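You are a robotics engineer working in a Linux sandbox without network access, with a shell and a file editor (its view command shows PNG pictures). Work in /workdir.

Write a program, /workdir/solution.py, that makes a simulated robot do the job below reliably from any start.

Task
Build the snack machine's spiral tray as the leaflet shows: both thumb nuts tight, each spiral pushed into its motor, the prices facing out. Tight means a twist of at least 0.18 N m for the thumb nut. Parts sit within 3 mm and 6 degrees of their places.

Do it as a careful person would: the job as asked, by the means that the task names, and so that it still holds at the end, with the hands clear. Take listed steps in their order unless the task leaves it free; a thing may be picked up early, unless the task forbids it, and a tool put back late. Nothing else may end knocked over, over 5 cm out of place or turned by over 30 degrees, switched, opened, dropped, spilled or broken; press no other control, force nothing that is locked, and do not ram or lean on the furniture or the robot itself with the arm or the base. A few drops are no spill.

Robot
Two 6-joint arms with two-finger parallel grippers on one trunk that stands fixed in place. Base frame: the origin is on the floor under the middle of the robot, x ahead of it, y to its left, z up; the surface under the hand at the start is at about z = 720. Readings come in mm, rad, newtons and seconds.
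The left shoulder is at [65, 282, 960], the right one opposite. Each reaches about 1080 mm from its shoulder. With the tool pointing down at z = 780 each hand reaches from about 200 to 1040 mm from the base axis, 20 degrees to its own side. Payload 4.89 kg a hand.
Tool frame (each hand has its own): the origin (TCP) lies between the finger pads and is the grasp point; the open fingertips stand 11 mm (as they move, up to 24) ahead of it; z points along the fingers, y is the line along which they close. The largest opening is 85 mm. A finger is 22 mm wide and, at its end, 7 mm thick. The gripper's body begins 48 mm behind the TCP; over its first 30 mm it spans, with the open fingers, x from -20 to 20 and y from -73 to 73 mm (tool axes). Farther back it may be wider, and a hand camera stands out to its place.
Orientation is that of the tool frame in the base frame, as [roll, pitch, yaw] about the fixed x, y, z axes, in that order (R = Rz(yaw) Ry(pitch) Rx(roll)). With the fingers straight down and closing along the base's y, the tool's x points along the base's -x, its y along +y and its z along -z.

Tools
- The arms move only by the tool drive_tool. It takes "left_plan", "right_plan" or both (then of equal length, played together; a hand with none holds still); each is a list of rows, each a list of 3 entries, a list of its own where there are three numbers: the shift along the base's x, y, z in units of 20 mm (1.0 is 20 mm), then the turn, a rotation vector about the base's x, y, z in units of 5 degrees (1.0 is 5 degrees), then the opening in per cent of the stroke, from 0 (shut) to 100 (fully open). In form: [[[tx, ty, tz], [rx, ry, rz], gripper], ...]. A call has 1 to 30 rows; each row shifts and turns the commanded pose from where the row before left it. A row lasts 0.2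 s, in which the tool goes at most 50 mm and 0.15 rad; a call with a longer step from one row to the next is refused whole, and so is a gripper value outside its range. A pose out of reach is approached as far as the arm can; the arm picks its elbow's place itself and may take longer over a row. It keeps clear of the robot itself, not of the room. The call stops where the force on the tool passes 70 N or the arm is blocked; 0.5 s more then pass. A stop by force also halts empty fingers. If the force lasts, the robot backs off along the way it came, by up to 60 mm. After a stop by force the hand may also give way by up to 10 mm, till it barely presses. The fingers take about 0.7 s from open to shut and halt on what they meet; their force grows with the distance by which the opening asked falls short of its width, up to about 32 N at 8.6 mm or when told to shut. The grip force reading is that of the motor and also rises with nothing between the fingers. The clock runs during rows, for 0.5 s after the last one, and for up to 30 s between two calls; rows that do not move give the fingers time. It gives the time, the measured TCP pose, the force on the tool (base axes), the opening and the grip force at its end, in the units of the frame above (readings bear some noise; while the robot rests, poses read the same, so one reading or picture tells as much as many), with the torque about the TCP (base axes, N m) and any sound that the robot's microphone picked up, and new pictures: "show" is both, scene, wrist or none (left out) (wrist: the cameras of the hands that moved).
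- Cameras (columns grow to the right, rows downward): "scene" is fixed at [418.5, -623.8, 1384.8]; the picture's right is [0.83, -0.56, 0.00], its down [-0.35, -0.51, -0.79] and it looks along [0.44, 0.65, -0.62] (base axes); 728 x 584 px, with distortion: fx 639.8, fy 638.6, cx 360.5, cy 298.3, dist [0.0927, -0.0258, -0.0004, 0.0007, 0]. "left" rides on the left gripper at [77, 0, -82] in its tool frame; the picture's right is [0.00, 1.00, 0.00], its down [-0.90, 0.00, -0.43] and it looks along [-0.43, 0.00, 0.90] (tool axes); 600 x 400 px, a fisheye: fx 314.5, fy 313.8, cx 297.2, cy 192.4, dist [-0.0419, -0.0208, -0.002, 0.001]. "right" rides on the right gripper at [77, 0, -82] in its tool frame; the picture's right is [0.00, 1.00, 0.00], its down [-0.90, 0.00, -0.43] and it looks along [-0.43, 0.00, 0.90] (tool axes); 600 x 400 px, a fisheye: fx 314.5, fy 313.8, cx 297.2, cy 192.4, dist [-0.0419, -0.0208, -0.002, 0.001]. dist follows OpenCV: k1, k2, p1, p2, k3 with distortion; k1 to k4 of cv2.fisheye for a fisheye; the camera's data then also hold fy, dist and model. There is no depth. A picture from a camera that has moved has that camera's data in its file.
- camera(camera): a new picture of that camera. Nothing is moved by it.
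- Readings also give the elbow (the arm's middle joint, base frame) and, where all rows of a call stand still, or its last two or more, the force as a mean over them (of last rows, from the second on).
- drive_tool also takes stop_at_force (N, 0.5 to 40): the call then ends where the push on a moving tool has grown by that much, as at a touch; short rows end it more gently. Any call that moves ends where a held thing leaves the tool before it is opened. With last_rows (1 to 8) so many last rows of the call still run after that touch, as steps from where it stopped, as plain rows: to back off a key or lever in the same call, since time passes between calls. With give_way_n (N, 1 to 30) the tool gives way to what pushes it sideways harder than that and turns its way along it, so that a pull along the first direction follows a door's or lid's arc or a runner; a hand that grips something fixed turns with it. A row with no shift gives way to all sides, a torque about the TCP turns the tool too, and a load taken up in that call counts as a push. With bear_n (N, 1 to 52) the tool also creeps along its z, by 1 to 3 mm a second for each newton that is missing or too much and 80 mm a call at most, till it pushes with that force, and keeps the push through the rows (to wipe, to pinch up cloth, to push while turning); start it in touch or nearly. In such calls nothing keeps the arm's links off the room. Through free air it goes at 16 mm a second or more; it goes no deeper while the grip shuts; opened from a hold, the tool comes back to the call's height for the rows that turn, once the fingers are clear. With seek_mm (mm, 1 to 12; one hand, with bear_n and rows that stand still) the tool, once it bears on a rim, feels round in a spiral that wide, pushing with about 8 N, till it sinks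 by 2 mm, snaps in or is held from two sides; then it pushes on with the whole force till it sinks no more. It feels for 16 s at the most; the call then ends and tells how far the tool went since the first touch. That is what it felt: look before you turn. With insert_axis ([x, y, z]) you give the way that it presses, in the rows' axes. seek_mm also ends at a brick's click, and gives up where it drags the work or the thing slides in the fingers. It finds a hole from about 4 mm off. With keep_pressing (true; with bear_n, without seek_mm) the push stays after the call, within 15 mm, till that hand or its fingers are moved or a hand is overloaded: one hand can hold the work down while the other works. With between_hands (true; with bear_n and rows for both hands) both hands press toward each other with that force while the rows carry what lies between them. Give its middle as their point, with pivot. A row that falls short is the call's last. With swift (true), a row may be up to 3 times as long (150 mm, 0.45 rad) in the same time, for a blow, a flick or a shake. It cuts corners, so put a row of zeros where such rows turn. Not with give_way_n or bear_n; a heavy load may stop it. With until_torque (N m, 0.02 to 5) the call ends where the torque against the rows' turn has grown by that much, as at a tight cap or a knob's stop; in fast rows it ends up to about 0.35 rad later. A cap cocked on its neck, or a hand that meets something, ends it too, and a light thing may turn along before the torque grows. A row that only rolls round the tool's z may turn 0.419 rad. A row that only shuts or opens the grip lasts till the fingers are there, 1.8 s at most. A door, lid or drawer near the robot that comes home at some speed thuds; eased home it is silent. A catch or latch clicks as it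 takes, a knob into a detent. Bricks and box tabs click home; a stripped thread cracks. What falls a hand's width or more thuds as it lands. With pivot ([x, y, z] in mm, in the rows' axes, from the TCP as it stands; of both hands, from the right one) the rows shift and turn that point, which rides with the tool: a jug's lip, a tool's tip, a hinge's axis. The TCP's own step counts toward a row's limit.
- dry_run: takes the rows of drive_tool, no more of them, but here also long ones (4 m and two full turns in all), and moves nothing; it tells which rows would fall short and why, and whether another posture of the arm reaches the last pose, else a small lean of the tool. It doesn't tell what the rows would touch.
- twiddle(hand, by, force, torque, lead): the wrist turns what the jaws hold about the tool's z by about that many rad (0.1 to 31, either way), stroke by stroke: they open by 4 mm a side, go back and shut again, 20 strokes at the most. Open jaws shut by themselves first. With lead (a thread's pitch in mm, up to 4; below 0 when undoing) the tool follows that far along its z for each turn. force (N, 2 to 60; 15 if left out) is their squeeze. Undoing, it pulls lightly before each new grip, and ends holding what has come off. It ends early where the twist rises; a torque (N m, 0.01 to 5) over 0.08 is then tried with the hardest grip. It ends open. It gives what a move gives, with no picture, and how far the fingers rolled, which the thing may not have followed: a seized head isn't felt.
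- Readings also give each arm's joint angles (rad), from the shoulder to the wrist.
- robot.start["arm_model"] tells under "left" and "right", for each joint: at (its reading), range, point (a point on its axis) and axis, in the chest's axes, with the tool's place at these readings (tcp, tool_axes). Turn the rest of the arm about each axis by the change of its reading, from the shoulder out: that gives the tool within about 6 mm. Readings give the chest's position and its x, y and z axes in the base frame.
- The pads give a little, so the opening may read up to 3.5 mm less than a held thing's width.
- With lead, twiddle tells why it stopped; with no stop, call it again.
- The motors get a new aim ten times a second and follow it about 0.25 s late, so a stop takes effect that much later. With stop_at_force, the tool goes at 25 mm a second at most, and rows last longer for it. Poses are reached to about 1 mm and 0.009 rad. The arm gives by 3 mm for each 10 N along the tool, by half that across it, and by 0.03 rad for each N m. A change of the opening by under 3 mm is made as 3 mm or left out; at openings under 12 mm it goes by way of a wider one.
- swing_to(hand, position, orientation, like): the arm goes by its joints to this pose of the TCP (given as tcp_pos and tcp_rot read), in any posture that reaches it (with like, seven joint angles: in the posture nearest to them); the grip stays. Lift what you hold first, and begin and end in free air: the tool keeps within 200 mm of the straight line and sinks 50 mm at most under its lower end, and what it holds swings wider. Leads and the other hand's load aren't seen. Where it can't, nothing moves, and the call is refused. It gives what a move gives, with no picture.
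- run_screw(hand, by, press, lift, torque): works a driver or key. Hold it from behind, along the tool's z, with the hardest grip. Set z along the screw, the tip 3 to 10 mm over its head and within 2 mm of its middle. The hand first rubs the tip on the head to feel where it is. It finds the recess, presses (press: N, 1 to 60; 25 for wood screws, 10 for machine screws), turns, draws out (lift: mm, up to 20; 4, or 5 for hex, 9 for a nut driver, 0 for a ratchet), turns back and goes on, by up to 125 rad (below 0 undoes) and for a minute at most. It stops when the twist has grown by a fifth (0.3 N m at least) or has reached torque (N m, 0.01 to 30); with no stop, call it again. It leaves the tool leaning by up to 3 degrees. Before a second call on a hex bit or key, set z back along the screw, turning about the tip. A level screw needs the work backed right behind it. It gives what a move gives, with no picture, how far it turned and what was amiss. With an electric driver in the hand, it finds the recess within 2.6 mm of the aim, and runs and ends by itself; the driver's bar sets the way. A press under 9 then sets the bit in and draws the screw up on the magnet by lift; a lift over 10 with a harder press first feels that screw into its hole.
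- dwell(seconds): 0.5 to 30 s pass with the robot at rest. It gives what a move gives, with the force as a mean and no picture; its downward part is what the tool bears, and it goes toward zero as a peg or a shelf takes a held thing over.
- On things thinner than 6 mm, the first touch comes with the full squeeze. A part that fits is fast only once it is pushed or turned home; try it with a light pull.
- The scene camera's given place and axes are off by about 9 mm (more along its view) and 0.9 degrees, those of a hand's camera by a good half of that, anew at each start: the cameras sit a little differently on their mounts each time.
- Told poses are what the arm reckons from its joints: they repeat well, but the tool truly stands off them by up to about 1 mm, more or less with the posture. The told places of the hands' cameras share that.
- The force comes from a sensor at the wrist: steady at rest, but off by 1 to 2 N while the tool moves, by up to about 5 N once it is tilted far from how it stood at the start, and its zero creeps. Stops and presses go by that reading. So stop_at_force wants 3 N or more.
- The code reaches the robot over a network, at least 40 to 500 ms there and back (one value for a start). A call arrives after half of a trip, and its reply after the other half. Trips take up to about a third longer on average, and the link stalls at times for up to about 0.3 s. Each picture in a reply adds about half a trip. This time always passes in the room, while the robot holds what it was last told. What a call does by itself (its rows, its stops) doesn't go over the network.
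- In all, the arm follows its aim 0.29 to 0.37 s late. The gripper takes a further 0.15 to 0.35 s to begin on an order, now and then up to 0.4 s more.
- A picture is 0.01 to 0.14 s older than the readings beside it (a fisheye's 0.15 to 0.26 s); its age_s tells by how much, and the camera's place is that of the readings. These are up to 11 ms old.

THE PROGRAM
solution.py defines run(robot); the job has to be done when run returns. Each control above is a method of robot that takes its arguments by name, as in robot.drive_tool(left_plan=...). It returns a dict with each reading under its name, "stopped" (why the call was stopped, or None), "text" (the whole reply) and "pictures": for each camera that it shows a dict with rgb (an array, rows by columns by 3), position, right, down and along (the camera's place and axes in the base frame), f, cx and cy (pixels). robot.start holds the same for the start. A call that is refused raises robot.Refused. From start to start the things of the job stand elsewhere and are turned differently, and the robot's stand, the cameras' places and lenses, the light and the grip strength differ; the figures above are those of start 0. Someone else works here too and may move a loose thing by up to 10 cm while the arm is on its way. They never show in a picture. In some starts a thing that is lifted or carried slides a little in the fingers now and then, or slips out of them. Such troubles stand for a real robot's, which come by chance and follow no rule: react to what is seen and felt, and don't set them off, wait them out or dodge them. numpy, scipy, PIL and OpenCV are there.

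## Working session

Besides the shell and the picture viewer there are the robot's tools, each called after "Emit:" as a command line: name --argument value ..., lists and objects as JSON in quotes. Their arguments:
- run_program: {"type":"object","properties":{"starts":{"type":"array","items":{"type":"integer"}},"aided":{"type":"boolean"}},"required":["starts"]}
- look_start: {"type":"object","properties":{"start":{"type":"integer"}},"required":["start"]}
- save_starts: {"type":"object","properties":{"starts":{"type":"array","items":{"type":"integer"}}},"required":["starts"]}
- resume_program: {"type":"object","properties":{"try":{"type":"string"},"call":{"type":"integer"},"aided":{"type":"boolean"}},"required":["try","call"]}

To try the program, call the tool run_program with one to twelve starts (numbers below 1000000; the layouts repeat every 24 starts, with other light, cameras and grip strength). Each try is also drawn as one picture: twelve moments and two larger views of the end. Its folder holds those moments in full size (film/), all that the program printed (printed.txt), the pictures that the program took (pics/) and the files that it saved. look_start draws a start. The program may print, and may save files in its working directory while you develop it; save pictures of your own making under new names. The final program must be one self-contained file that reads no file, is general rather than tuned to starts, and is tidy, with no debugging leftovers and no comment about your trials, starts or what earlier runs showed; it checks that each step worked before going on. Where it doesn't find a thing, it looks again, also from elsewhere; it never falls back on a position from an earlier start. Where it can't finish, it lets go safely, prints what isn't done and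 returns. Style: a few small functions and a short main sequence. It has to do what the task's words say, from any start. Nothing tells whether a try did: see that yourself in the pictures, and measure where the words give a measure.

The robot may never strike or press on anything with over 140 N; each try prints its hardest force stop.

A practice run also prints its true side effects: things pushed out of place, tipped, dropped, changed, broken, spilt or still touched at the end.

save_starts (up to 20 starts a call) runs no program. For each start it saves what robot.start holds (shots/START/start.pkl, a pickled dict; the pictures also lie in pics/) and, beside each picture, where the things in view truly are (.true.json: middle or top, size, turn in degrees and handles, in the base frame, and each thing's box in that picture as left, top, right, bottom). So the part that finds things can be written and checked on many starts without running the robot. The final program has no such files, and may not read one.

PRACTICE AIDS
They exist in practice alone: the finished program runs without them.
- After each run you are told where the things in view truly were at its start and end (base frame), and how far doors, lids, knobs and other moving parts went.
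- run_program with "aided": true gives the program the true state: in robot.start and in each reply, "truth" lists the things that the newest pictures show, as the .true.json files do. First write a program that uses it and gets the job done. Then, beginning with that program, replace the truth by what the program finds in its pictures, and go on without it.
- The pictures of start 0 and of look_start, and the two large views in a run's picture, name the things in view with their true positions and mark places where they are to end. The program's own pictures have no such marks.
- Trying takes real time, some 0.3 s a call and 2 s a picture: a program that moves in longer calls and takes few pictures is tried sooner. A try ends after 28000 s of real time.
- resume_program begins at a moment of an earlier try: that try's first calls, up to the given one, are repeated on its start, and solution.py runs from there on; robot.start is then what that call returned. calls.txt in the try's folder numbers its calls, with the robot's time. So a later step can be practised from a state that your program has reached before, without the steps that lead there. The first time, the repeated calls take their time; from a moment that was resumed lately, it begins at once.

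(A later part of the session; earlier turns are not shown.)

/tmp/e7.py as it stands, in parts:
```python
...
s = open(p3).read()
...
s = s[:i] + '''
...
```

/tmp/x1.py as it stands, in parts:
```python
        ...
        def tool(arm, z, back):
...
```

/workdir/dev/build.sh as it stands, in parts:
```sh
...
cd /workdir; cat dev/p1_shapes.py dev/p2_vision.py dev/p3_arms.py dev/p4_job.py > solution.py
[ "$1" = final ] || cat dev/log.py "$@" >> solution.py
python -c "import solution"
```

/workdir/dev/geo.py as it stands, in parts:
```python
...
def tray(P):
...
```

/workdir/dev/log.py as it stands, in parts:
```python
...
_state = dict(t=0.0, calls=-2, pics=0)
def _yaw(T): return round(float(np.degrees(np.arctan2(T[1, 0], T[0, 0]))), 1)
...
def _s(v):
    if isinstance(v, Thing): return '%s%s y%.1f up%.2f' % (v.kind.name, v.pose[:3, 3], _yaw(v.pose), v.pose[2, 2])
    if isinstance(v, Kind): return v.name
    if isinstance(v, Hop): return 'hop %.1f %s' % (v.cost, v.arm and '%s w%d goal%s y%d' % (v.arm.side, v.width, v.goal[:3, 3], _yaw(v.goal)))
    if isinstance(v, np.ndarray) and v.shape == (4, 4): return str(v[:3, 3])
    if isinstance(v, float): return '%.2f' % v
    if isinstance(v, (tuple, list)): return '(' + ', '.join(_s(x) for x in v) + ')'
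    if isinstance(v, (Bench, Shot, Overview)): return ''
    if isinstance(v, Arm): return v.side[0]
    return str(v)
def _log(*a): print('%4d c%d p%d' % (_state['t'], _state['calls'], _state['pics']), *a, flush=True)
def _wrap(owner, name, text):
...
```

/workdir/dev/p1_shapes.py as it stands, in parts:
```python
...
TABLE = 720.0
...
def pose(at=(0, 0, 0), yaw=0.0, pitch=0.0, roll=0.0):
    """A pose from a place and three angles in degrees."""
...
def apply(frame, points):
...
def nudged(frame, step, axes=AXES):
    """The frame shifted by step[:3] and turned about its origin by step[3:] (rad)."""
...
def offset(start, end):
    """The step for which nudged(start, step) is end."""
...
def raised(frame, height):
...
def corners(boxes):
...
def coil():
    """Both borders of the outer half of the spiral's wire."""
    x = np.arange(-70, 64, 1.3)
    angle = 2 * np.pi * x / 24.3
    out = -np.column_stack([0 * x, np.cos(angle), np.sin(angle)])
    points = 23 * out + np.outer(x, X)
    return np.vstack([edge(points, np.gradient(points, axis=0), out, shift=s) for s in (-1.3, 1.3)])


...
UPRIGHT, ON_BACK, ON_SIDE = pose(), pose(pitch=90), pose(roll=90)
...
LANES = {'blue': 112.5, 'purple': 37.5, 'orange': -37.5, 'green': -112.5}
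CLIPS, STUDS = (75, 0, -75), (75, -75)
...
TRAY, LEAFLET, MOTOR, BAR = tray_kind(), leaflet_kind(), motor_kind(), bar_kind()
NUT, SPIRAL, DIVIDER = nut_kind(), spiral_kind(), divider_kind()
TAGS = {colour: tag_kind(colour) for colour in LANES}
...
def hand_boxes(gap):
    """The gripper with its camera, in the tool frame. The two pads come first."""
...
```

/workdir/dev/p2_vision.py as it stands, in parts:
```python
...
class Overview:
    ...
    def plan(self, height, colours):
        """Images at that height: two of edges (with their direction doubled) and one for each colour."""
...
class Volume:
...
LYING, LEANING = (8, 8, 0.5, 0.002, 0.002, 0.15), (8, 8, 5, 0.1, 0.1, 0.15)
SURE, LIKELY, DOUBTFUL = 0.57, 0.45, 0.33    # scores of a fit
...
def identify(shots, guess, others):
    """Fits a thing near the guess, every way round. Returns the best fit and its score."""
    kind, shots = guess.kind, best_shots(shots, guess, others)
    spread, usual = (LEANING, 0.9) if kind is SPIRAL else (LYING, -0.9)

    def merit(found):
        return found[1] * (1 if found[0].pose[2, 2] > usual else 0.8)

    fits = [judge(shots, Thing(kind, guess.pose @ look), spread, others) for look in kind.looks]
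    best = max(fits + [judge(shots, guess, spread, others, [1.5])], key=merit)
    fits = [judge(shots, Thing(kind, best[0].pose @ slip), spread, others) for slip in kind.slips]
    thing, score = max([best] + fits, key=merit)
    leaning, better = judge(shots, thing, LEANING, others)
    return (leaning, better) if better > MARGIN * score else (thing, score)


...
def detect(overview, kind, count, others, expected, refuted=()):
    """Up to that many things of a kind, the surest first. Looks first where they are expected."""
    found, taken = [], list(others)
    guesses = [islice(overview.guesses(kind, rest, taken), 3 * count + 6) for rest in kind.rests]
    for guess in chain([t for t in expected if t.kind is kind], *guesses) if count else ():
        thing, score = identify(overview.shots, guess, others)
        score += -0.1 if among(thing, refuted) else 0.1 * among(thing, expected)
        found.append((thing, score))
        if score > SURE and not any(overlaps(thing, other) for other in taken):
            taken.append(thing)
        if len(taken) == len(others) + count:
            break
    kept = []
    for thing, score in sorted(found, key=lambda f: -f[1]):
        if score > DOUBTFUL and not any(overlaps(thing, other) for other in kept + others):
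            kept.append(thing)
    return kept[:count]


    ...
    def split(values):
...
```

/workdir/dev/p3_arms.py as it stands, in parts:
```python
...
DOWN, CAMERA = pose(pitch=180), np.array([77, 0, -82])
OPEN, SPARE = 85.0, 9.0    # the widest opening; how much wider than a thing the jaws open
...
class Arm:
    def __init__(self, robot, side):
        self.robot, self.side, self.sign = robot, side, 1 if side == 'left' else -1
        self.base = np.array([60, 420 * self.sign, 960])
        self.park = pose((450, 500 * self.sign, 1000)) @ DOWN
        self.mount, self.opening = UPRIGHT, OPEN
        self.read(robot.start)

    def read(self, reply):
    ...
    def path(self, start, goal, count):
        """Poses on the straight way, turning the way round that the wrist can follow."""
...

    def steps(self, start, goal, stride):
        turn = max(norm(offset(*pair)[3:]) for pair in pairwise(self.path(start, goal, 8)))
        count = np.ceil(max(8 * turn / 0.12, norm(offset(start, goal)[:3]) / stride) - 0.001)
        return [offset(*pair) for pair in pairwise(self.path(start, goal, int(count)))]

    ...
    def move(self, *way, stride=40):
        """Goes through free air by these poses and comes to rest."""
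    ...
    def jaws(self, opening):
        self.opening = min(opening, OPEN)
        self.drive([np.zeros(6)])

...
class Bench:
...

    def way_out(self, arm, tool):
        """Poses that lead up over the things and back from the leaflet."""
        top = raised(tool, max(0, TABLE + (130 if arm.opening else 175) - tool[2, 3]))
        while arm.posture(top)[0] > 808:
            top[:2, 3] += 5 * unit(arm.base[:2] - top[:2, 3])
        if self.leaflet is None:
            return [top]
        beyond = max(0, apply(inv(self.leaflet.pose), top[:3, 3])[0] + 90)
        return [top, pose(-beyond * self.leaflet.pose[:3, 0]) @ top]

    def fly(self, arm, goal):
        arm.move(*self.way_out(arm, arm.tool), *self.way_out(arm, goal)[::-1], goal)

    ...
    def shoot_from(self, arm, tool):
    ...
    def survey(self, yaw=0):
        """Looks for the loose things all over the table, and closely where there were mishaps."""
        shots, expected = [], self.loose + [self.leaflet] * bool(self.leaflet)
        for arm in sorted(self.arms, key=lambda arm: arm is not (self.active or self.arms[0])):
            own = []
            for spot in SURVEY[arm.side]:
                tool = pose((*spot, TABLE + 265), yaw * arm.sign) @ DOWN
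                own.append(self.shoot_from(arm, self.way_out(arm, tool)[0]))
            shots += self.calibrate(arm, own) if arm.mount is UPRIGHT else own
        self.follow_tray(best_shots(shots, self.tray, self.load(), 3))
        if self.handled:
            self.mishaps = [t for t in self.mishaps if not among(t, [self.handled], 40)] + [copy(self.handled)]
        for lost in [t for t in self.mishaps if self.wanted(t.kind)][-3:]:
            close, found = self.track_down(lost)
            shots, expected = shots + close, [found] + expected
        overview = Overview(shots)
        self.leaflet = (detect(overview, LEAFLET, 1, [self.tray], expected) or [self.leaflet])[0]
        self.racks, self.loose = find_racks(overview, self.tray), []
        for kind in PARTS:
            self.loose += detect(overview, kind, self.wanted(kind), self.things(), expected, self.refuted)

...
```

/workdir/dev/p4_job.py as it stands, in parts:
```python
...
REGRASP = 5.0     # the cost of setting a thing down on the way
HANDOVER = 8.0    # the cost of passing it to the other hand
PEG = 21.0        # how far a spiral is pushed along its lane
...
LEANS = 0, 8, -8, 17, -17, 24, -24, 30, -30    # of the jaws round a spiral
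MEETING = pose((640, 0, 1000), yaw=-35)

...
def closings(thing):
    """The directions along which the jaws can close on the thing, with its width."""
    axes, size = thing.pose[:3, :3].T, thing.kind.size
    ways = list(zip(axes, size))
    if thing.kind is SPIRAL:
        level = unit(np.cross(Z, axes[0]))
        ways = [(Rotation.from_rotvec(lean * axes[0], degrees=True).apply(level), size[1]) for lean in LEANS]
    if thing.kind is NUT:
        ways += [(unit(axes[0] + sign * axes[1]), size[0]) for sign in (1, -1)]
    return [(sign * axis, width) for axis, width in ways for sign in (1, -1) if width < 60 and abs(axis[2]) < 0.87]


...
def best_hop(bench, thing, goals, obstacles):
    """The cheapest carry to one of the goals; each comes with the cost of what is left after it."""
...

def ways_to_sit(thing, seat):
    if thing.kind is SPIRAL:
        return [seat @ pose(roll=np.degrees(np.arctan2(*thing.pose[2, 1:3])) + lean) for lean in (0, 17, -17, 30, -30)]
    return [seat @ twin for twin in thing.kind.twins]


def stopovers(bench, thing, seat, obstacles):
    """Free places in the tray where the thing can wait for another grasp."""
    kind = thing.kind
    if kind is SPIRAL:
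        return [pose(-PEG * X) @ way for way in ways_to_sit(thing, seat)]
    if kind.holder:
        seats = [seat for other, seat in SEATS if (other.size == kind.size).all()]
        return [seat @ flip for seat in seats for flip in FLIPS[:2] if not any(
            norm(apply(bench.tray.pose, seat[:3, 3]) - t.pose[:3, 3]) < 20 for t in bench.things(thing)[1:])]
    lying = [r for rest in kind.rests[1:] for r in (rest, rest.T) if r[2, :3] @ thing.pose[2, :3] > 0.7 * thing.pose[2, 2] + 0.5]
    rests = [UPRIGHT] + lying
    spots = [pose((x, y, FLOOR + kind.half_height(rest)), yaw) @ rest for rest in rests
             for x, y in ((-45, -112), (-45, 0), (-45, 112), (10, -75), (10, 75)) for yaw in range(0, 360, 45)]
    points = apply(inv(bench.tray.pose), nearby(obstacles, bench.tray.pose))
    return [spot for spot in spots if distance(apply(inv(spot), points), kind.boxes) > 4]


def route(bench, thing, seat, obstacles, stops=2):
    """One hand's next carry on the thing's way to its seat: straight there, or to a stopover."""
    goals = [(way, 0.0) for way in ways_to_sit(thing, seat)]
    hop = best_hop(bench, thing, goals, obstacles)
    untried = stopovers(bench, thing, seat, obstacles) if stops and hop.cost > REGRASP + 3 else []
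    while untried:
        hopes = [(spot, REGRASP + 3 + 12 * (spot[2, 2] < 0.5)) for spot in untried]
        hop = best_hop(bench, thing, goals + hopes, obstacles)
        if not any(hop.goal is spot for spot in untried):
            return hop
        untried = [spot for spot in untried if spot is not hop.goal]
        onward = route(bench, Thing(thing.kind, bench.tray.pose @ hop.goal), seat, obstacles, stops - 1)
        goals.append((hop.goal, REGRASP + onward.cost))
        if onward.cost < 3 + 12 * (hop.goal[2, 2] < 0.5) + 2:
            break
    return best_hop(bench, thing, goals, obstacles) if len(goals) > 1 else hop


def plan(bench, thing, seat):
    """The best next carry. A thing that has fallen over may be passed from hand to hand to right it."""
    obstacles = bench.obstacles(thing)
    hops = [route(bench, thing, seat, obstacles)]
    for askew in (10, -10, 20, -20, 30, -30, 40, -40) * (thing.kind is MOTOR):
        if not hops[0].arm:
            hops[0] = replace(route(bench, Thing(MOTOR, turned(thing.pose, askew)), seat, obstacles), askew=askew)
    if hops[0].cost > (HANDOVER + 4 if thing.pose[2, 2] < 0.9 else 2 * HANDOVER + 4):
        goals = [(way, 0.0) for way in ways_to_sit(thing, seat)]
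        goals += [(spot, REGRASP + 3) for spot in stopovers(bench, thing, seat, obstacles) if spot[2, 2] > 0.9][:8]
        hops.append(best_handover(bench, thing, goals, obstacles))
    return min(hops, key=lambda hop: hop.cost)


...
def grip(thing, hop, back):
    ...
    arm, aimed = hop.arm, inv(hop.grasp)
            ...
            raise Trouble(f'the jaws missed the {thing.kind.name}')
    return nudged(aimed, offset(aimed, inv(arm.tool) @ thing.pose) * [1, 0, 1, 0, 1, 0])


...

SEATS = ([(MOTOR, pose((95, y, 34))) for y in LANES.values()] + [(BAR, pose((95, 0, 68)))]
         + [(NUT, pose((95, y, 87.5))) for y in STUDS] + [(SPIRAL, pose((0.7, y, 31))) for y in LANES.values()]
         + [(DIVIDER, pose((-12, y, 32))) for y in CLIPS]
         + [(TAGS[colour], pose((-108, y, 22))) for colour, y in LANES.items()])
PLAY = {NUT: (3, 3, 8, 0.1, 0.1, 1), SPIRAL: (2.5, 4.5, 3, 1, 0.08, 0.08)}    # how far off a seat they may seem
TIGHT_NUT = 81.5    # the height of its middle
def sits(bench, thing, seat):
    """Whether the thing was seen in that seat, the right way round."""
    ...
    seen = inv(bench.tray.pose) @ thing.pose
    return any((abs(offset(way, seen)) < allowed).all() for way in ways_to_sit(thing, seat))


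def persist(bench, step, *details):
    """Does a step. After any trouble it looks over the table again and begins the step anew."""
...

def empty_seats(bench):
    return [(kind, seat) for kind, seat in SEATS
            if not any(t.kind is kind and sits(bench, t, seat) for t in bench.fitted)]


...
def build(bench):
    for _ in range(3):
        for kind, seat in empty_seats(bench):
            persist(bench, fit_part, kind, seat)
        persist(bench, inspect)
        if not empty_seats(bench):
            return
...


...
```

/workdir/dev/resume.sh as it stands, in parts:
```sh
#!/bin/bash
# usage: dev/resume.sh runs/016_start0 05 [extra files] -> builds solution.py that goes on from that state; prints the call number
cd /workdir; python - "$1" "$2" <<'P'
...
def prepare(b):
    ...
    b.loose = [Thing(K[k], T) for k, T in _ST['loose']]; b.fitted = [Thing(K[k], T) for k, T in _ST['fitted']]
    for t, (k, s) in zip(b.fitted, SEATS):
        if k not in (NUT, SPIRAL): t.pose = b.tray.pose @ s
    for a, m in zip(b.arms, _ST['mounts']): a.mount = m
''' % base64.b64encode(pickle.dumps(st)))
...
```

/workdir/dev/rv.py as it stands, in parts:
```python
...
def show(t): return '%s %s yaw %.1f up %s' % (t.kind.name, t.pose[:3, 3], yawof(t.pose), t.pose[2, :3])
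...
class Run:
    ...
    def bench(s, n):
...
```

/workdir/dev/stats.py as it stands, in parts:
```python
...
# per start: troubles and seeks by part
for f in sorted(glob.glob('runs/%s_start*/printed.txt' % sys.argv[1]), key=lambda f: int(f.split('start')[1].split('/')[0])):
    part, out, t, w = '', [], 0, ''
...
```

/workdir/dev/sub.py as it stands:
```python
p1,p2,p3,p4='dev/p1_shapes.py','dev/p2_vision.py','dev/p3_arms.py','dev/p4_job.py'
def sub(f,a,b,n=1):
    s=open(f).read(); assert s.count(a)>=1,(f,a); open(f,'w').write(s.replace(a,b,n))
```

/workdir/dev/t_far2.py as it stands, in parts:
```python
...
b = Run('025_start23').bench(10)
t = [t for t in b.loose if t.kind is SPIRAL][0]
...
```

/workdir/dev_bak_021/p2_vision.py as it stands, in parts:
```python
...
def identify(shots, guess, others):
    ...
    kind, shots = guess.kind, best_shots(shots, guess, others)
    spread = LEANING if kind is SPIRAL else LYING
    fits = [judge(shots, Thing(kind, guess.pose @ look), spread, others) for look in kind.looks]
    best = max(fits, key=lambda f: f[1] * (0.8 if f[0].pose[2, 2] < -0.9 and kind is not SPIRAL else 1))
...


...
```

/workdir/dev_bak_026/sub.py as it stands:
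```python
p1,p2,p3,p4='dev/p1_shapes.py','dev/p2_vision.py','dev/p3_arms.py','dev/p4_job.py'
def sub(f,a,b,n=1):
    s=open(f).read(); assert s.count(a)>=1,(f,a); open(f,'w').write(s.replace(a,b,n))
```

View /tmp/s.png

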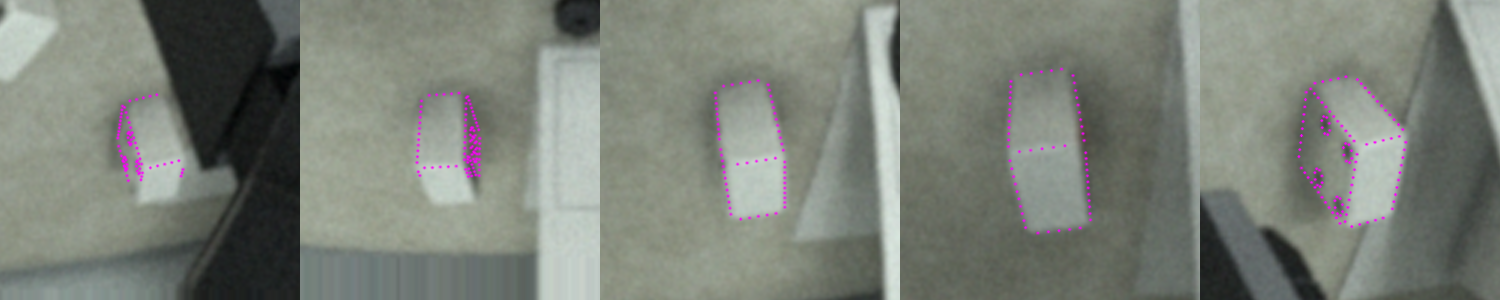

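```bash
cd /workdir && python - <<'P'
exec(open('dev/sub.py').read())
# spiral phase and roll
sub(p1, "angle = 2 * np.pi * x / 24.3\n", "angle = 2 * np.pi * (x + 0.5) / 24.3\n")
sub(p2, "spread, usual = (LEANING, 0.9) if kind is SPIRAL else (LYING, -0.9)",
        "spread = LEANING if kind is SPIRAL else LYING\n    usual = 0.9 if kind is SPIRAL and guess.pose[2, 2] > 0.9 else -0.9")
sub(p2, "sorted(found, key=lambda f: -f[1]):\n        if score > DOUBTFUL", "sorted(found, key=lambda f: -f[1] - 0.1 * abs(f[0].pose[2, 2])):\n        if score > DOUBTFUL")
# flights
sub(p3, "        self.mount, self.opening = UPRIGHT, OPEN\n", "        self.mount, self.opening = UPRIGHT, OPEN\n        self.load = np.zeros((1, 3))    # the corners of the held thing, in the tool's frame\n")
sub(p3, "    def steps(self, start, goal, stride):", '''    def hang(self, start, goal):
        """How far the hand and its load reach under the TCP on the way between two poses."""
        points = np.vstack([corners(hand_boxes(self.gap)), self.load])
        return max(-(points @ frame[2, :3]).min() for frame in self.path(start, goal, 12))

    def steps(self, start, goal, stride):''')
sub(p3, "        self.opening = min(opening, OPEN)\n", "        self.opening, self.load = min(opening, OPEN), self.load * (opening == 0)\n")
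sub(p3, '''    def way_out(self, arm, tool):
        """Poses that lead up over the things and back from the leaflet."""
        top = raised(tool, max(0, TABLE + (130 if arm.opening else 175) - tool[2, 3]))
''', '''    def way_out(self, arm, tool, height):
        """Poses that lead up to that height over the table and back from the leaflet."""
        top = raised(tool, max(0, TABLE + height - tool[2, 3]))
''')
sub(p3, "top[:3, 3])[0] + 90)", "top[:3, 3])[0] + max(90, norm(arm.load, axis=1).max() - 20))")
sub(p3, "        arm.move(*self.way_out(arm, arm.tool), *self.way_out(arm, goal)[::-1], goal)",
 "        height = max(130 if arm.opening else 175, 115 + arm.hang(arm.tool, goal))\n        arm.move(*self.way_out(arm, arm.tool, height), *self.way_out(arm, goal, height)[::-1], goal)")
sub(p3, '''                tool = pose((*spot, TABLE + 265), yaw * arm.sign) @ DOWN
                own.append(self.shoot_from(arm, self.way_out(arm, tool)[0]))''', '''                tool = pose((*spot, TABLE), yaw * arm.sign) @ DOWN
                own.append(self.shoot_from(arm, self.way_out(arm, tool, 265)[0]))''')
sub(p4, "    return nudged(aimed, offset(aimed, inv(arm.tool) @ thing.pose) * [1, 0, 1, 0, 1, 0])",
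        "    arm.load = apply(aimed, corners(thing.kind.boxes))\n    return nudged(aimed, offset(aimed, inv(arm.tool) @ thing.pose) * [1, 0, 1, 0, 1, 0])")
# spiral goals
sub(p4, '''def ways_to_sit(thing, seat):
    if thing.kind is SPIRAL:
        return [seat @ pose(roll=np.degrees(np.arctan2(*thing.pose[2, 1:3])) + lean) for lean in (0, 17, -17, 30, -30)]
    return [seat @ twin for twin in thing.kind.twins]
''', '''def roll_of(thing):
    return np.degrees(np.arctan2(*thing.pose[2, 1:3]))


def ways_to_sit(thing, seat, any_roll=9):
    """The poses in which the thing fits the seat. A spiral may keep a roll of up to so many degrees."""
    if thing.kind is SPIRAL and abs(roll_of(thing)) <= any_roll:
        return [seat @ pose(roll=roll_of(thing))]
    return [seat @ twin for twin in thing.kind.twins]
''')
sub(p4, '''        return [pose(-PEG * X) @ way for way in ways_to_sit(thing, seat)]
''', '''        return [pose(-PEG * X) @ seat @ pose(roll=roll_of(thing) + turn) for turn in ROLLS]
''')
sub(p4, "MEETING = ", "ROLLS = 0, 16, -16, 30, -30, 45, -45           # that one carry can give to a spiral\nMEETING = ")
sub(p4, '''    hop = best_hop(bench, thing, goals, obstacles)
    untried =''', '''    if thing.kind is SPIRAL:
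        goals += [(spot, REGRASP + 3 + 19 * np.arccos(spot[2, 2])) for spot in stopovers(bench, thing, seat, obstacles)]
        return best_hop(bench, thing, goals, obstacles)
    hop = best_hop(bench, thing, goals, obstacles)
    untried =''')
sub(p4, "    if hops[0].cost > (HANDOVER + 4 if thing.pose[2, 2] < 0.9 else 2 * HANDOVER + 4):",
        "    bearable = 99 if thing.kind is SPIRAL else HANDOVER + 4 if thing.pose[2, 2] < 0.9 else 2 * HANDOVER + 4\n    if hops[0].cost > bearable:")
sub(p4, "for way in ways_to_sit(thing, seat))\n\n\ndef persist", "for way in ways_to_sit(thing, seat, 180))\n\n\ndef persist")
# order
sub(p4, '''SEATS = ([(MOTOR, pose((95, y, 34))) for y in LANES.values()] + [(BAR, pose((95, 0, 68)))]
         + [(NUT, pose((95, y, 87.5))) for y in STUDS] + [(SPIRAL, pose((0.7, y, 31))) for y in LANES.values()]
         + [(DIVIDER, pose((-12, y, 32))) for y in CLIPS]
         + [(TAGS[colour], pose((-108, y, 22))) for colour, y in LANES.items()])
''', '''STEPS = ([(MOTOR, pose((95, y, 34))) for y in LANES.values()],
         [(BAR, pose((95, 0, 68)))],
         [(NUT, pose((95, y, 87.5))) for y in STUDS],
         [(SPIRAL, pose((0.7, y, 31))) for y in LANES.values()],
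         [(DIVIDER, pose((-12, y, 32))) for y in CLIPS],
         [(TAGS[colour], pose((-108, y, 22))) for colour, y in LANES.items()])
SEATS = list(chain(*STEPS))
''')
sub(p4, '''def empty_seats(bench):
    return [(kind, seat) for kind, seat in SEATS
''', '''def empty_seats(bench, seats=SEATS):
    return [(kind, seat) for kind, seat in seats
''')
sub(p4, '''        for kind, seat in empty_seats(bench):
            persist(bench, fit_part, kind, seat)
''', '''        for step in STEPS:
            # From left to right: the seats that both hands reach stay free the longest, as stopovers.
            for kind, seat in sorted(empty_seats(bench, step), key=lambda s: -(bench.tray.pose @ s[1])[1, 3]):
                persist(bench, fit_part, kind, seat)
''')
# logging to a file
L='dev/log.py'
sub(L, "def _log(*a): print('%4d c%d p%d' % (_state['t'], _state['calls'], _state['pics']), *a, flush=True)",
 "import builtins as _bi\n_LINES = []\ndef _log(*a):\n    with open('log.txt', 'a') as f: _bi.print('%4d c%d p%d' % (_state['t'], _state['calls'], _state['pics']), *a, file=f)\ndef print(*a):\n    _bi.print(*a)\n    with open('log.txt', 'a') as f: _bi.print(*a, file=f)")
sub(L, "return '%s%s y%.1f up%.2f' % (v.kind.name, v.pose[:3, 3], _yaw(v.pose), v.pose[2, 2])", "return '%s%s y%.1f up%.2f' % (v.kind.name, v.pose[:3, 3], _yaw(v.pose), v.pose[2, 2]) + (' r%.0f' % roll_of(v) if v.kind is SPIRAL else '')")
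sub('dev/stats.py', "printed.txt", "log.txt")
sub('dev/resume.sh', """    for t, (k, s) in zip(b.fitted, SEATS):
        if k not in (NUT, SPIRAL): t.pose = b.tray.pose @ s
""", "")
P
cat dev/t_far2.py; cat dev/t_plan.py | head -30; grep -n "rise\|\.load\b" dev/p3_arms.py dev/p4_job.py
```

```text
exec(open('dev/t_plan.py').read().split("if __name__")[0])
b = Run('025_start23').bench(10)
t = [t for t in b.loose if t.kind is SPIRAL][0]
print(show(t), show(b.tray), show(b.leaflet))
for x, y in ((1054, 526), (1080, 560), (1000, 640)):
  for yaw in range(-180, 180, 30):
    t.pose = pose((x, y, 745), yaw); t0 = time.time()
    print(x, y, yaw, sh(plan(b, t, SEATS[10][1]), t), '%.0fs' % (time.time() - t0), flush=True)
exec(open('dev/rv.py').read())
def sh(h, t):
    if h.arm is None: return 'inf'
    T = t.pose @ h.grasp
    return '%.1f %s w%d at %s z %s goal %s y%d' % (h.cost, h.arm.side[0], h.width, h.grasp[:3, 3].round(0), T[:3, 2], h.goal[:3, 3], yawof(h.goal)) + (
        ' >> %s w%d at %s z(own) %s' % (h.onward.arm.side[0], h.onward.width, h.onward.grasp[:3, 3].round(0), h.onward.grasp[:3, 2]) if h.onward else '')
if __name__ == '__main__':
  for s in (29, 31, 35):
    b = Run('022_start%d' % s).bench(10)
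    t = [t for t in b.loose if t.kind is SPIRAL][0]; t0 = time.time()
    print(s, show(t), '|', sh(plan(b, t, SEATS[10][1]), t), '%.0fs' % (time.time() - t0))
dev/p3_arms.py:19:        self.load = np.zeros((1, 3))    # the corners of the held thing, in the tool's frame
dev/p3_arms.py:52:        points = np.vstack([corners(hand_boxes(self.gap)), self.load])
dev/p3_arms.py:96:        self.opening, self.load = min(opening, OPEN), self.load * (opening == 0)
dev/p3_arms.py:102:    def rise(self, height):
dev/p3_arms.py:169:        beyond = max(0, apply(inv(self.leaflet.pose), top[:3, 3])[0] + max(90, norm(arm.load, axis=1).max() - 20))
dev/p3_arms.py:224:        for thing in self.load():
dev/p3_arms.py:236:            load = [Thing(t.kind, level.pose @ inv(self.tray.pose) @ t.pose) for t in self.load()]
dev/p3_arms.py:288:        self.follow_tray(best_shots(shots, self.tray, self.load(), 3))
dev/p4_job.py:232:    arm.load = apply(aimed, corners(thing.kind.boxes))
dev/p4_job.py:300:    arm.rise(0.8)
dev/p4_job.py:350:        arm.rise(20)
dev/p4_job.py:406:            arm.rise(LIFT)
dev/p4_job.py:508:    """Runs the nut down its stud until the twist rises, and sees that it has come down."""
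dev/p4_job.py:522:        arm.rise(LIFT)
```

```bash
cd /workdir && python - <<'P'
exec(open('dev/sub.py').read())
sub(p4, '''def roll_of(thing):
    return np.degrees(np.arctan2(*thing.pose[2, 1:3]))
''', '''def roll_of(frame):
    return np.degrees(np.arctan2(*frame[2, 1:3]))
''')
sub(p4, "roll_of(thing)", "roll_of(thing.pose)", 9)
sub(p4, "19 * np.arccos(spot[2, 2])", "abs(roll_of(spot)) / 3")
sub('dev/log.py', "roll_of(v)", "roll_of(v.pose)")
P
cat > dev/t_roll.py <<'P'
exec(open('dev/t_plan.py').read().split("if __name__")[0])
def chain_of(b, t, seat):
    out = []
    for _ in range(7):
        t0 = time.time(); h = plan(b, t, seat)
        if not h.arm: return out + ['inf']
        T = t.pose @ h.grasp; G = b.tray.pose @ h.goal @ h.grasp
        out.append('%s%s lean %.0f>%.0f roll %.0f c%.0f %.0fs' % (h.arm.side[0], '>>' if h.onward else '', np.degrees(np.arcsin(T[2, 1])), np.degrees(np.arcsin(G[2, 1])), roll_of(h.goal), h.cost, time.time() - t0))
        t.pose = b.tray.pose @ h.goal
        if sits(b, t, seat): break
    return out
for s in sys.argv[1:]:
    b = Run('026_start' + s).bench(10); t = [t for t in b.loose if t.kind is SPIRAL][0]
    t.pose = t.pose @ pose(roll=-roll_of(t.pose))
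    print(s, show(t), chain_of(b, t, SEATS[10][1]), flush=True)
for r in (145, -90):
    t.pose = b.tray.pose @ pose(-PEG * X) @ SEATS[10][1] @ pose(roll=r)
    print(r, chain_of(b, t, SEATS[10][1]), flush=True)
P
(python dev/t_roll.py 28 33 47 > /tmp/a.txt &  python dev/t_roll.py 46 62 37 43 > /tmp/b.txt; wait; cat /tmp/a.txt /tmp/b.txt)
```

```text
28 spiral [1040.46  485.82  744.78] yaw -65.7 up [-0.  0.  1.] ['l lean 8>8 roll 0 c16 1s', 'r lean 0>0 roll 0 c2 1s']
33 spiral [1072.3   533.19  744.3 ] yaw -149.5 up [0.01 0.   1.  ] ['l lean 0>0 roll 0 c11 1s', 'l lean -0>0 roll -0 c2 0s']
47 spiral [1056.04  527.64  744.58] yaw -108.6 up [ 0.02 -0.    1.  ] ['l lean 17>1 roll -16 c17 1s', 'l lean -8>8 roll 0 c4 2s']
145 ['l lean 8>-8 roll 129 c55 5s', 'l lean 8>-8 roll 113 c50 5s', 'l lean 8>-8 roll 97 c45 5s', 'l lean 8>-8 roll 82 c39 5s', 'l lean 8>-8 roll 66 c34 5s', 'l lean 8>-8 roll 50 c29 5s', 'l lean 8>-8 roll 34 c24 5s']
-90 ['l lean -8>8 roll -74 c37 5s', 'l lean -8>8 roll -58 c32 5s', 'l lean -8>8 roll -42 c26 5s', 'l lean -8>8 roll -25 c21 5s', 'l lean -8>8 roll -9 c15 5s', 'l lean -8>1 roll 0 c3 1s']
46 spiral [671.78  83.79 750.01] yaw 174.3 up [-0.06  0.    1.  ] ['l lean -8>-8 roll 0 c7 4s']
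62 spiral [971.71 428.68 747.05] yaw 167.0 up [ 0.05 -0.    1.  ] ['l lean -0>0 roll -0 c10 1s', 'l lean -0>0 roll 0 c2 1s']
37 spiral [1006.54  536.23  747.61] yaw -149.7 up [0.05 0.   1.  ] ['l lean 0>-0 roll 0 c10 1s', 'l lean -0>0 roll 0 c2 1s']
43 spiral [1025.83  482.27  747.35] yaw 173.8 up [ 0.04 -0.    1.  ] ['l lean 0>0 roll -0 c11 1s', 'l lean -0>0 roll -0 c2 0s']
145 ['l lean -8>8 roll 129 c55 3s', 'l lean -8>8 roll 113 c50 3s', 'l lean -8>8 roll 97 c45 4s', 'l lean -8>8 roll 81 c39 3s', 'l lean -8>8 roll 65 c34 3s', 'l lean -8>8 roll 49 c28 4s', 'l lean -8>8 roll 33 c23 3s']
-90 ['l lean 8>-8 roll -74 c37 3s', 'l lean 8>-8 roll -58 c32 3s', 'l lean 8>-8 roll -42 c26 3s', 'l lean 8>-8 roll -26 c21 3s', 'l lean 8>-8 roll -10 c16 3s', 'l lean 8>-2 roll 0 c3 1s']
```

```bash
cd /workdir && grep -n -E "install spiral|examine \(spiral|Trouble|plan|search|above|put_down|N " runs/026_start46/printed.txt | sed -n '/install spiral \[   0.7 -112.5/,$p' | head -30 | cut -c1-200
```

```text
194:1176 c423 p104 === install spiral [   0.7 -112.5   31. ]
195:1194 c428 p106 examine (spiral[1115.6  426.4  744.7] y162.7 up0.99, 0.56) moved [-0.7 -0.2  1.2 -8.   2.3  0.2]
196:1194 c428 p106 plan hop 13.2 left w50 goal[ -20.3 -112.5   31. ] y0 tilt 28 at [67.  10.9 16.7] [6s]
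197:1213 c431 p107 spiral above 0.62 [ 0.2 -0.2 -0.  -0.  -0.  -0. ]
201:1228 c437 p107 read stopped in row 25 (left hand): the force on the tool passed its limit at 73 N (the reading  
203:1229 c438 p107 put_down spiral[777.1 150.7 744.7] y162.7 up0.99 
204:Trouble: the left arm did not arrive (stopped in row 25 (left hand): the force on the tool passed its limit at 73 N (the readings are from after the stop); the commanded pose is now the measured o
206:1286 c472 p122 search (spiral[745.4 255.5 797.4] y179.6 up0.11, 0.28) [25s]
218:1286 c472 p122 === install spiral [   0.7 -112.5   31. ]
219:1325 c476 p124 examine (spiral[1020.9  162.9  742.9] y90.5 up0.98, 0.49) moved [ -0.6  -6.2  -1.8   1.5 -96.2  -1.7]
220:1325 c476 p124 plan hop 5.3 left w50 goal[   0.7 -112.5   31. ] y0 tilt 33 at [57.5 13.5 15.6] 
221:1330 c478 p125 spiral above 0.49 [-0.4 -0.3 -0.  -0.  -0.  -1.1]
225:Trouble: the jaws missed the spiral.
227:1401 c520 p140 search (spiral[724.1 259.9 835.2] y53.8 up-0.23, 0.31) [24s]
228:1451 c529 p144 search (spiral[946.7 251.9 864.2] y167.3 up0.43, 0.32) [26s]
240:1451 c529 p144 === install spiral [   0.7 -112.5   31. ]
241:1489 c533 p146 examine (spiral[1029.6  167.9  744.7] y91.6 up-0.50, 0.63) moved [ 0.1 -0.5  1.  -0.6 -4.6  0.1]
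242:1489 c533 p146 plan hop 5.4 left w50 goal[   0.7 -112.5   31. ] y0 tilt 33 at [ 56.1  10.  -17.2] 
243:1496 c535 p147 spiral above 0.56 [-0.7 -0.4  0.   0.  -0.  -0.3]
253:1549 c562 p151 examine (spiral[706.5  80.1 749. ] y-0.3 up1.00, 0.57) moved [  13.1    1.2   -2.2 -154.3    1.8   -0.6]
254:1549 c562 p151 plan hop 6.2 right w50 goal[   0.7 -112.5   31. ] y0 tilt 45 at [42.2 -1.5 19.7] [8s]
255:1571 c566 p152 spiral above 0.00 [ 0.6 -1.5  0.   0.  -0.   0. ]
256:Trouble: the spiral has been moved.
258:1625 c599 p167 search (spiral[676.3  84.3 751.9] y170.3 up-0.10, 0.45) [27s]
259:1677 c608 p171 search (spiral[946.6 252.3 859.6] y167.8 up0.98, 0.28) [24s]
260:1720 c617 p175 search (spiral[692.   79.4 750.3] y-1.2 up-0.72, 0.65) [26s]
272:1720 c617 p175 === install spiral [   0.7 -112.5   31. ]
274:1761 c621 p177 examine (spiral[706.5  80.5 749. ] y-0.4 up1.00, 0.58) moved [  14.3    0.6   -1.  -145.2    1.5   -2.3]
275:1761 c621 p177 plan hop 7.4 left w50 goal[   0.7 -112.5   31. ] y0 tilt 38 at [46.3 -1.8 20.6] [10s]
276:1776 c623 p178 spiral above 0.00 [ 1.7 -1.1  0.   0.  -0.  -1. ]
```

```bash
cd /workdir && dev/resume.sh runs/026_start46 10 && python - <<'P'
exec(open('dev/rv.py').read())
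b=Run('026_start46').bench(10); print([ (show(t), roll_of(t.pose)) for t in b.loose if t.kind is SPIRAL], show(b.tray))
P
sed -n 276,310p runs/026_start46/printed.txt | grep -v "^    " | cut -c1-180
```

```text
call 675
[('spiral [671.78  83.79 750.01] yaw 174.3 up [-0.06 -0.32  0.95]', np.float64(-18.798221568905543))] tray [695.29 191.17 719.92] yaw -1.2 up [0. 0. 1.]
1776 c623 p178 spiral above 0.00 [ 1.7 -1.1  0.   0.  -0.  -1. ]
Trouble: the spiral has been moved.
1812 c648 p189 tray tra 0.71 [ 0. -0. -0.  0. -0.  0.]; tra 0.72 [ 0.1 -0.2 -0.1  0.  -0.   0. ]; tra 0.72 [ 0.  -0.2 -0.1  0.  -0.   0. ] tray[695.3 191.2 719.9] y-1.2 up1.00
1832 c657 p193 search (spiral[667.4  86.  749.9] y171.7 up0.93, 0.44) [26s]
1883 c666 p197 search (spiral[945.5 252.9 877.7] y168.5 up0.98, 0.31) [21s]
1924 c675 p201 search (spiral[692.5  79.4 750.4] y-1.0 up-0.85, 0.65) [25s]
1924 c675 p201 survey 
1924 c675 p201 === install spiral [   0.7 -112.5   31. ]
1958 c679 p203 tray tra 0.63 [-0.   0.   0.2 -0.   0.   0. ]; tra 0.65 [-0.3  0.   0.3  0.   0.   0.1]; tra 0.63 [-0.3  0.1 -0.1 -0.   0.   0. ] tray[695.  191.2 720.3] y-1.2 up1.0
1958 c679 p203 examine (spiral[671.6  84.1 750.2] y176.2 up0.96, 0.38) moved [ 0.   0.3 -0.2 -2.1 -0.6  1.7]
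1968 c683 p205 tray tra 0.69 [-0.   0.   0.2 -0.   0.1 -0. ]; tra 0.69 [-0.1  0.2  0.2  0.   0.1  0. ]; tra 0.69 [-0.1  0.2  0.1  0.   0.1  0. ] tray[695.  191.4 720.2] y-1.2 up1.0
1968 c683 p205 examine (spiral[658.4  81.6 748.6] y176.6 up-0.98, 0.32) moved [-13.3  -2.4  -1.7 150.4 -12.    9.6]
1968 c683 p205 search (spiral[692.2  79.6 750.5] y-1.0 up-0.80, 0.66) [30s]
1968 c683 p205 === install divider [-12.  75.  32.]
2008 c687 p207 examine (divider[693.  -98.7 753.5] y91.7 up1.00, 0.70) moved [-0.1 -0.   0.2 -0.1  0.   0. ]
2008 c687 p207 plan hop 1.8 left w4 goal[-12.  75.  32.] y180 tilt 0 at [ 0.  -0.  35.8] 
2015 c689 p208 divider above 0.72 [ 0.1  0.3 -0.   0.   0.  -0.1]
2019 c691 p208 settle [693.2 -98.7 809.4] err [ 0.2  0.2 -0.3  0.2 -0.2  0.1] 
2021 c692 p208 feel [  0.    0.  -19.7] left 0.9 F [1.4 0.2 0.9] M [-5. 22.  1.] gap 13.3 
2022 c693 p208 jaws gap 4.2 F [1.1 0.  0.8] 
2028 c696 p209 sight div 0.65 [ 0.  -0.1  0.  -0.   0.  -0. ]; div 0.67 [ 2.8 -0.   1.6 -0.  -1.7 -0. ]; div 0.65 [ 3.1 -0.   7.3  0.   4.4 -0.1]; tra 0.79 [ 0.  0.  0.  0. -0. -0.
2031 c698 p210 sight div 0.68 [ 0.   0.2  0.  -0.   0.  -0. ]; div 0.65 [ 1.1  0.1  1.3 -0.  -5.7  0. ]; div 0.65 [ 2.4  0.2  6.2 -0.   4.8 -0. ]; tra 0.79 [ 0.  -0.  -0.1  0.  -0.
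2037 c703 p210 settle [684.2 266.5 815.8] err [ 0.6  0.5 -0.1  0.   0.1 -0.2] 
2041 c704 p210 feel [ -0.   -0.  -32.9] left 5.3 F [0.9 0.6 1.7] M [-9. 13.  1.] gap 4.2 
2054 c710 p212 tray tra 0.71 [ 0.  -0.   0.2 -0.   0.  -0. ]; tra 0.71 [ 0.1 -0.2  0.2 -0.   0.  -0. ]; tra 0.71 [-0.  -0.2  0.1 -0.1  0.1 -0. ] tray[695.1 191.2 720.2] y-1.2 up1.0
```

```bash
cd /workdir && cat > /tmp/x_46.py <<'P'
_state['calls'] = 527
_ST['loose'] = [(k, pose((1029.6, 167.9, 744.7), 91.6, 0, 120) if k == 'spiral' else T) for k, T in _ST['loose']]
STEPS = STEPS[:4]; SEATS = list(chain(*STEPS))
def build(bench):
    persist(bench, fit_part, *STEPS[3][3])
P
dev/resume.sh runs/026_start46 10 /tmp/x_46.py
```

```text
call 675
```

Emit:
resume_program --try "026_start46" --call 529

```text
start 46: the program ran to its end; ended at 2286 s after 400 calls; force stops 1, the hardest at 73 N; side effects: none; picture: runs/027_start46/film.png
truly, at the start (base frame, mm): spiral tray middle [892.0, 191.0, 763.0], turned -92.0 degrees; spiral motor middle [959.0, -277.0, 748.0], turned -103.0 degrees; spiral motor middle [691.0, -242.0, 748.0], turned 2.0 degrees; spiral motor middle [785.0, -83.0, 748.0], turned 91.0 degrees; spiral motor middle [847.0, -13.0, 748.0], turned -158.0 degrees; clamp bar middle [715.0, 148.0, 726.0], turned -91.0 degrees; wire spiral middle [721.0, 476.0, 750.0], turned -180.0 degrees; wire spiral middle [801.0, 476.0, 750.0], turned -180.0 degrees; wire spiral middle [881.0, 476.0, 750.0], turned -180.0 degrees; wire spiral middle [1109.0, 429.0, 744.0], turned 73.0 degrees; lane divider middle [659.0, -100.0, 754.0], turned 2.0 degrees; lane divider middle [694.0, -99.0, 754.0], turned 2.0 degrees; lane divider middle [729.0, -98.0, 754.0], turned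 2.0 degrees; blue price tag middle [946.0, -59.0, 744.0], turned -112.0 degrees; purple price tag middle [950.0, -158.0, 744.0], turned -112.0 degrees; orange price tag middle [913.0, -143.0, 744.0], turned -112.0 degrees
truly, at the end (base frame, mm): spiral tray middle [697.0, 191.0, 763.0], turned -91.0 degrees; spiral motor middle [789.0, 76.0, 754.0], turned -91.0 degrees; spiral motor middle [791.0, 151.0, 754.0], turned -91.0 degrees; spiral motor middle [793.0, 226.0, 754.0], turned -91.0 degrees; spiral motor middle [794.0, 301.0, 754.0], turned -91.0 degrees; clamp bar middle [792.0, 189.0, 788.0], turned -91.0 degrees; wire spiral middle [707.0, 304.0, 750.0], turned -91.0 degrees; wire spiral middle [705.0, 228.0, 750.0], turned -91.0 degrees; wire spiral middle [704.0, 154.0, 750.0], turned -92.0 degrees; wire spiral middle [703.0, 78.0, 751.0], turned -91.0 degrees; lane divider middle [659.0, -100.0, 754.0], turned 2.0 degrees; lane divider middle [694.0, -99.0, 754.0], turned 2.0 degrees; lane divider middle [729.0, -98.0, 754.0], turned 2.0 degrees; blue price tag middle [946.0, -59.0, 744.0], turned -112.0 degrees; purple price tag middle [950.0, -158.0, 744.0], turned -112.0 degrees; orange price tag middle [913.0, -143.0, 744.0], turned -112.0 degrees
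Trouble: something is in the way of the fingers.
Trouble: the left arm did not arrive (stopped in row 3 (left hand): the held thing left the tool; the commanded pose is now the measured one).
Trouble: the left arm did not arrive (stopped in row 5 (left hand): the held thing left the tool; the commanded pose is now the measured one).
The tray is built.
```

```bash
cd /workdir; ls runs/027_start46; grep -v "^    " runs/027_start46/log.txt | grep -E "examine|plan|Trouble|above|put_down|search|built|jaws" | cut -c1-170
```

```text
calls.txt
film
film.png
log.txt
pics
printed.txt
shots.pkl
solution.py
state10.pkl
1461 c534 p2 examine (spiral[1029.8  168.2  744.3] y91.8 up-0.44 r116, 0.63) moved [ 0.2  0.3 -0.4  0.2 -4.   0.2]
1461 c534 p2 plan hop 60.0 left w50 goal[ -20.3 -112.5   31. ] y0 tilt 28 at [ 57.   10.9 -13. ] 
1467 c536 p3 spiral above 0.54 [-0.3 -0.2  0.   0.   0.  -0.5]
1479 c544 p3 jaws gap 49.8 F [ 0.9 -0.7  0.7] 
1516 c561 p7 examine (spiral[668.   72.8 751. ] y-0.5 up-0.69 r134, 0.59) moved [-4.5 -6.5 -0.4  1.6 -0.9  0.8]
1516 c561 p7 plan hop 55.9 left w50 goal[ -20.3 -112.5   31. ] y0 tilt 17 at [ 56.5  12.5 -15.8] [5s]
1527 c563 p8 spiral above 0.59 [-0.2 -0.2  0.   0.  -0.   0.2]
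1539 c571 p8 jaws gap 47.9 F [ 0.9 -0.1  2.6] 
1573 c588 p12 examine (spiral[669.9  75.9 750.8] y2.4 up-0.71 r135, 0.61) moved [-2.5 -3.6 -0.3  1.6 -0.6  3.7]
1573 c588 p12 plan hop 51.8 left w50 goal[ -20.3 -112.5   31. ] y0 tilt 17 at [ 56.4  15.9 -12.2] [7s]
1584 c590 p13 spiral above 0.57 [-0.3 -0.1 -0.  -0.   0.  -0.3]
1596 c598 p13 jaws gap 49.0 F [ 0.1 -0.1  1.3] 
1631 c615 p17 examine (spiral[672.2  72.1 751.4] y-1.2 up-0.70 r135, 0.58) moved [-0.1 -7.3  0.  15.2 -0.9  0.1]
1631 c615 p17 plan hop 56.2 left w50 goal[ -20.3 -112.5   31. ] y0 tilt 17 at [ 56.3  12.2 -15.9] [6s]
1642 c617 p18 spiral above 0.61 [-0.3 -0.1  0.   0.  -0.   0.2]
1655 c625 p18 jaws gap 48.3 F [ 0.7 -1.2  2.4] 
1689 c642 p22 examine (spiral[672.2  75.6 751.4] y2.7 up-0.74 r138, 0.58) moved [-0.3 -3.8  0.2  3.1 -0.3  4. ]
1689 c642 p22 plan hop 52.7 left w50 goal[ -20.3 -112.5   31. ] y0 tilt 17 at [ 56.2  15.3 -12.8] [6s]
1700 c644 p23 spiral above 0.58 [-0.3 -0.4  0.  -0.   0.   0.1]
Trouble: something is in the way of the fingers.
1762 c683 p38 search (spiral[673.  -45.1 802.9] y179.7 up0.88 r-28, 0.35) [21s]
1793 c687 p40 examine (spiral[672.3  75.4 751.1] y2.9 up-0.68 r133, 0.60) moved [-0.9 -0.1  0.2 -7.9 -0.6 -0.3]
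1793 c687 p40 plan hop 52.5 left w50 goal[ -20.3 -112.5   31. ] y0 tilt 29 at [ 50.8  17.  -11.8] [5s]
1808 c690 p41 spiral above 0.63 [-0.9 -0.3 -0.  -0.   0.   0.2]
1816 c694 p41 jaws gap 44.5 F [-1.9  3.1  5.4] 
1819 c696 p41 jaws gap 0.0 F [ 2.1 -0.9  0. ] 
1819 c696 p41 put_down spiral[672.8  79.3 751.4] y-1.3 up-0.45 r117 
Trouble: the left arm did not arrive (stopped in row 3 (left hand): the held thing left the tool; the commanded pose is now the measured one).
1872 c729 p56 search (spiral[677.4 -64.  780.4] y-178.4 up-0.03 r-92, 0.34) [24s]
1907 c733 p58 examine (spiral[676.   77.2 751.1] y7.2 up-0.52 r122, 0.58) moved [-0.   0.2 -0.8  1.1 -0.1 -0.1]
1907 c733 p58 plan hop 46.3 right w50 goal[ -20.3 -112.5   31. ] y0 tilt 24 at [61.5 17.7 -2.3] [5s]
1916 c735 p59 spiral above 0.57 [ 0.1  0.4 -0.  -0.   0.   0. ]
1923 c739 p59 jaws gap 49.0 F [ 0.1 -1.8  0.5] 
1952 c757 p63 examine (spiral[672.3  84.9 751. ] y-1.2 up0.21 r78, 0.60) moved [ -0.4   5.4  -0.3 -13.8   0.5   0.1]
1952 c757 p63 plan hop 31.7 left w50 goal[ -20.3 -112.5   31. ] y0 tilt 17 at [-20.1  15.6   8.7] [6s]
1967 c760 p64 spiral above 0.58 [-0.3 -0.1  0.  -0.  -0.  -0.2]
1979 c767 p64 jaws gap 46.7 F [ 0.2 -4.   3.4] 
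2004 c784 p68 examine (spiral[673.8  80.6 751.3] y-8.7 up0.78 r38, 0.64) moved [ 1.3  1.2  0.1 -9.3  2.  -7.4]
2004 c784 p68 plan hop 20.8 left w50 goal[ -20.3 -112.5   31. ] y0 tilt 17 at [-24.9   8.5  14.6] [4s]
2013 c786 p69 spiral above 0.51 [-0.7 -0.5  0.  -0.  -0.  -0.2]
2022 c790 p69 jaws gap 47.1 F [ 1.8 -0.7  1.8] 
2047 c807 p73 examine (spiral[671.2  82.  750.1] y-6.0 up0.99 r7, 0.63) moved [ -1.4   2.8  -1.  -15.3   1.3  -4.7]
2047 c807 p73 plan hop 3.7 left w50 goal[   0.7 -112.5   31. ] y0 tilt 15 at [56.9  2.1 16.8] 
2051 c809 p74 spiral above 0.53 [ 0.   0.8  0.  -0.  -0.  -0.1]
2063 c817 p74 jaws gap 50.2 F [ 1.8 -0.1  1.5] 
2066 c819 p74 jaws gap 0.0 F [1.6 0.3 0.2] 
2066 c819 p74 put_down spiral[670.8  82.3 750.1] y-6.1 up0.99 r7 
Trouble: the left arm did not arrive (stopped in row 5 (left hand): the held thing left the tool; the commanded pose is now the measured one).
2119 c852 p89 search (spiral[674.9 -55.2 781.3] y-176.7 up-0.06 r-93, 0.37) [20s]
2151 c856 p91 examine (spiral[676.7  78.2 750.7] y-4.8 up1.00 r-3, 0.62) moved [-0.7 -0.7 -0.5 -1.9  0.2  0.4]
2151 c856 p91 plan hop 5.0 left w50 goal[   0.7 -112.5   31. ] y0 tilt 15 at [56.2 -1.  19.9] 
2162 c859 p92 spiral above 0.62 [-0.4  0.1  0.  -0.  -0.  -0.3]
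2175 c867 p92 jaws gap 48.6 F [ 1.6 -0.4  1.3] 
2225 c898 p97 examine (spiral[691.8  71.2 749.8] y4.1 up1.00 r-5, 0.66) moved [-2.  -7.7 -1.5 -1.9 -0.   5.3]
2225 c898 p97 plan hop 4.4 left w50 goal[   0.7 -112.5   31. ] y0 tilt 15 at [56.9 -1.4 16.9] 
2231 c900 p98 spiral above 0.59 [ 0.1  0.2  0.   0.  -0.  -0.4]
2243 c908 p98 jaws gap 49.8 F [ 1.7 -0.2  1.1] 
2278 c927 p102 examine (spiral[693.3  77.5 750.9] y-0.4 up0.99 r-7, 0.66) moved [-0.2 -1.1 -0.3 -2.6  0.4  0.8]
The tray is built.
```

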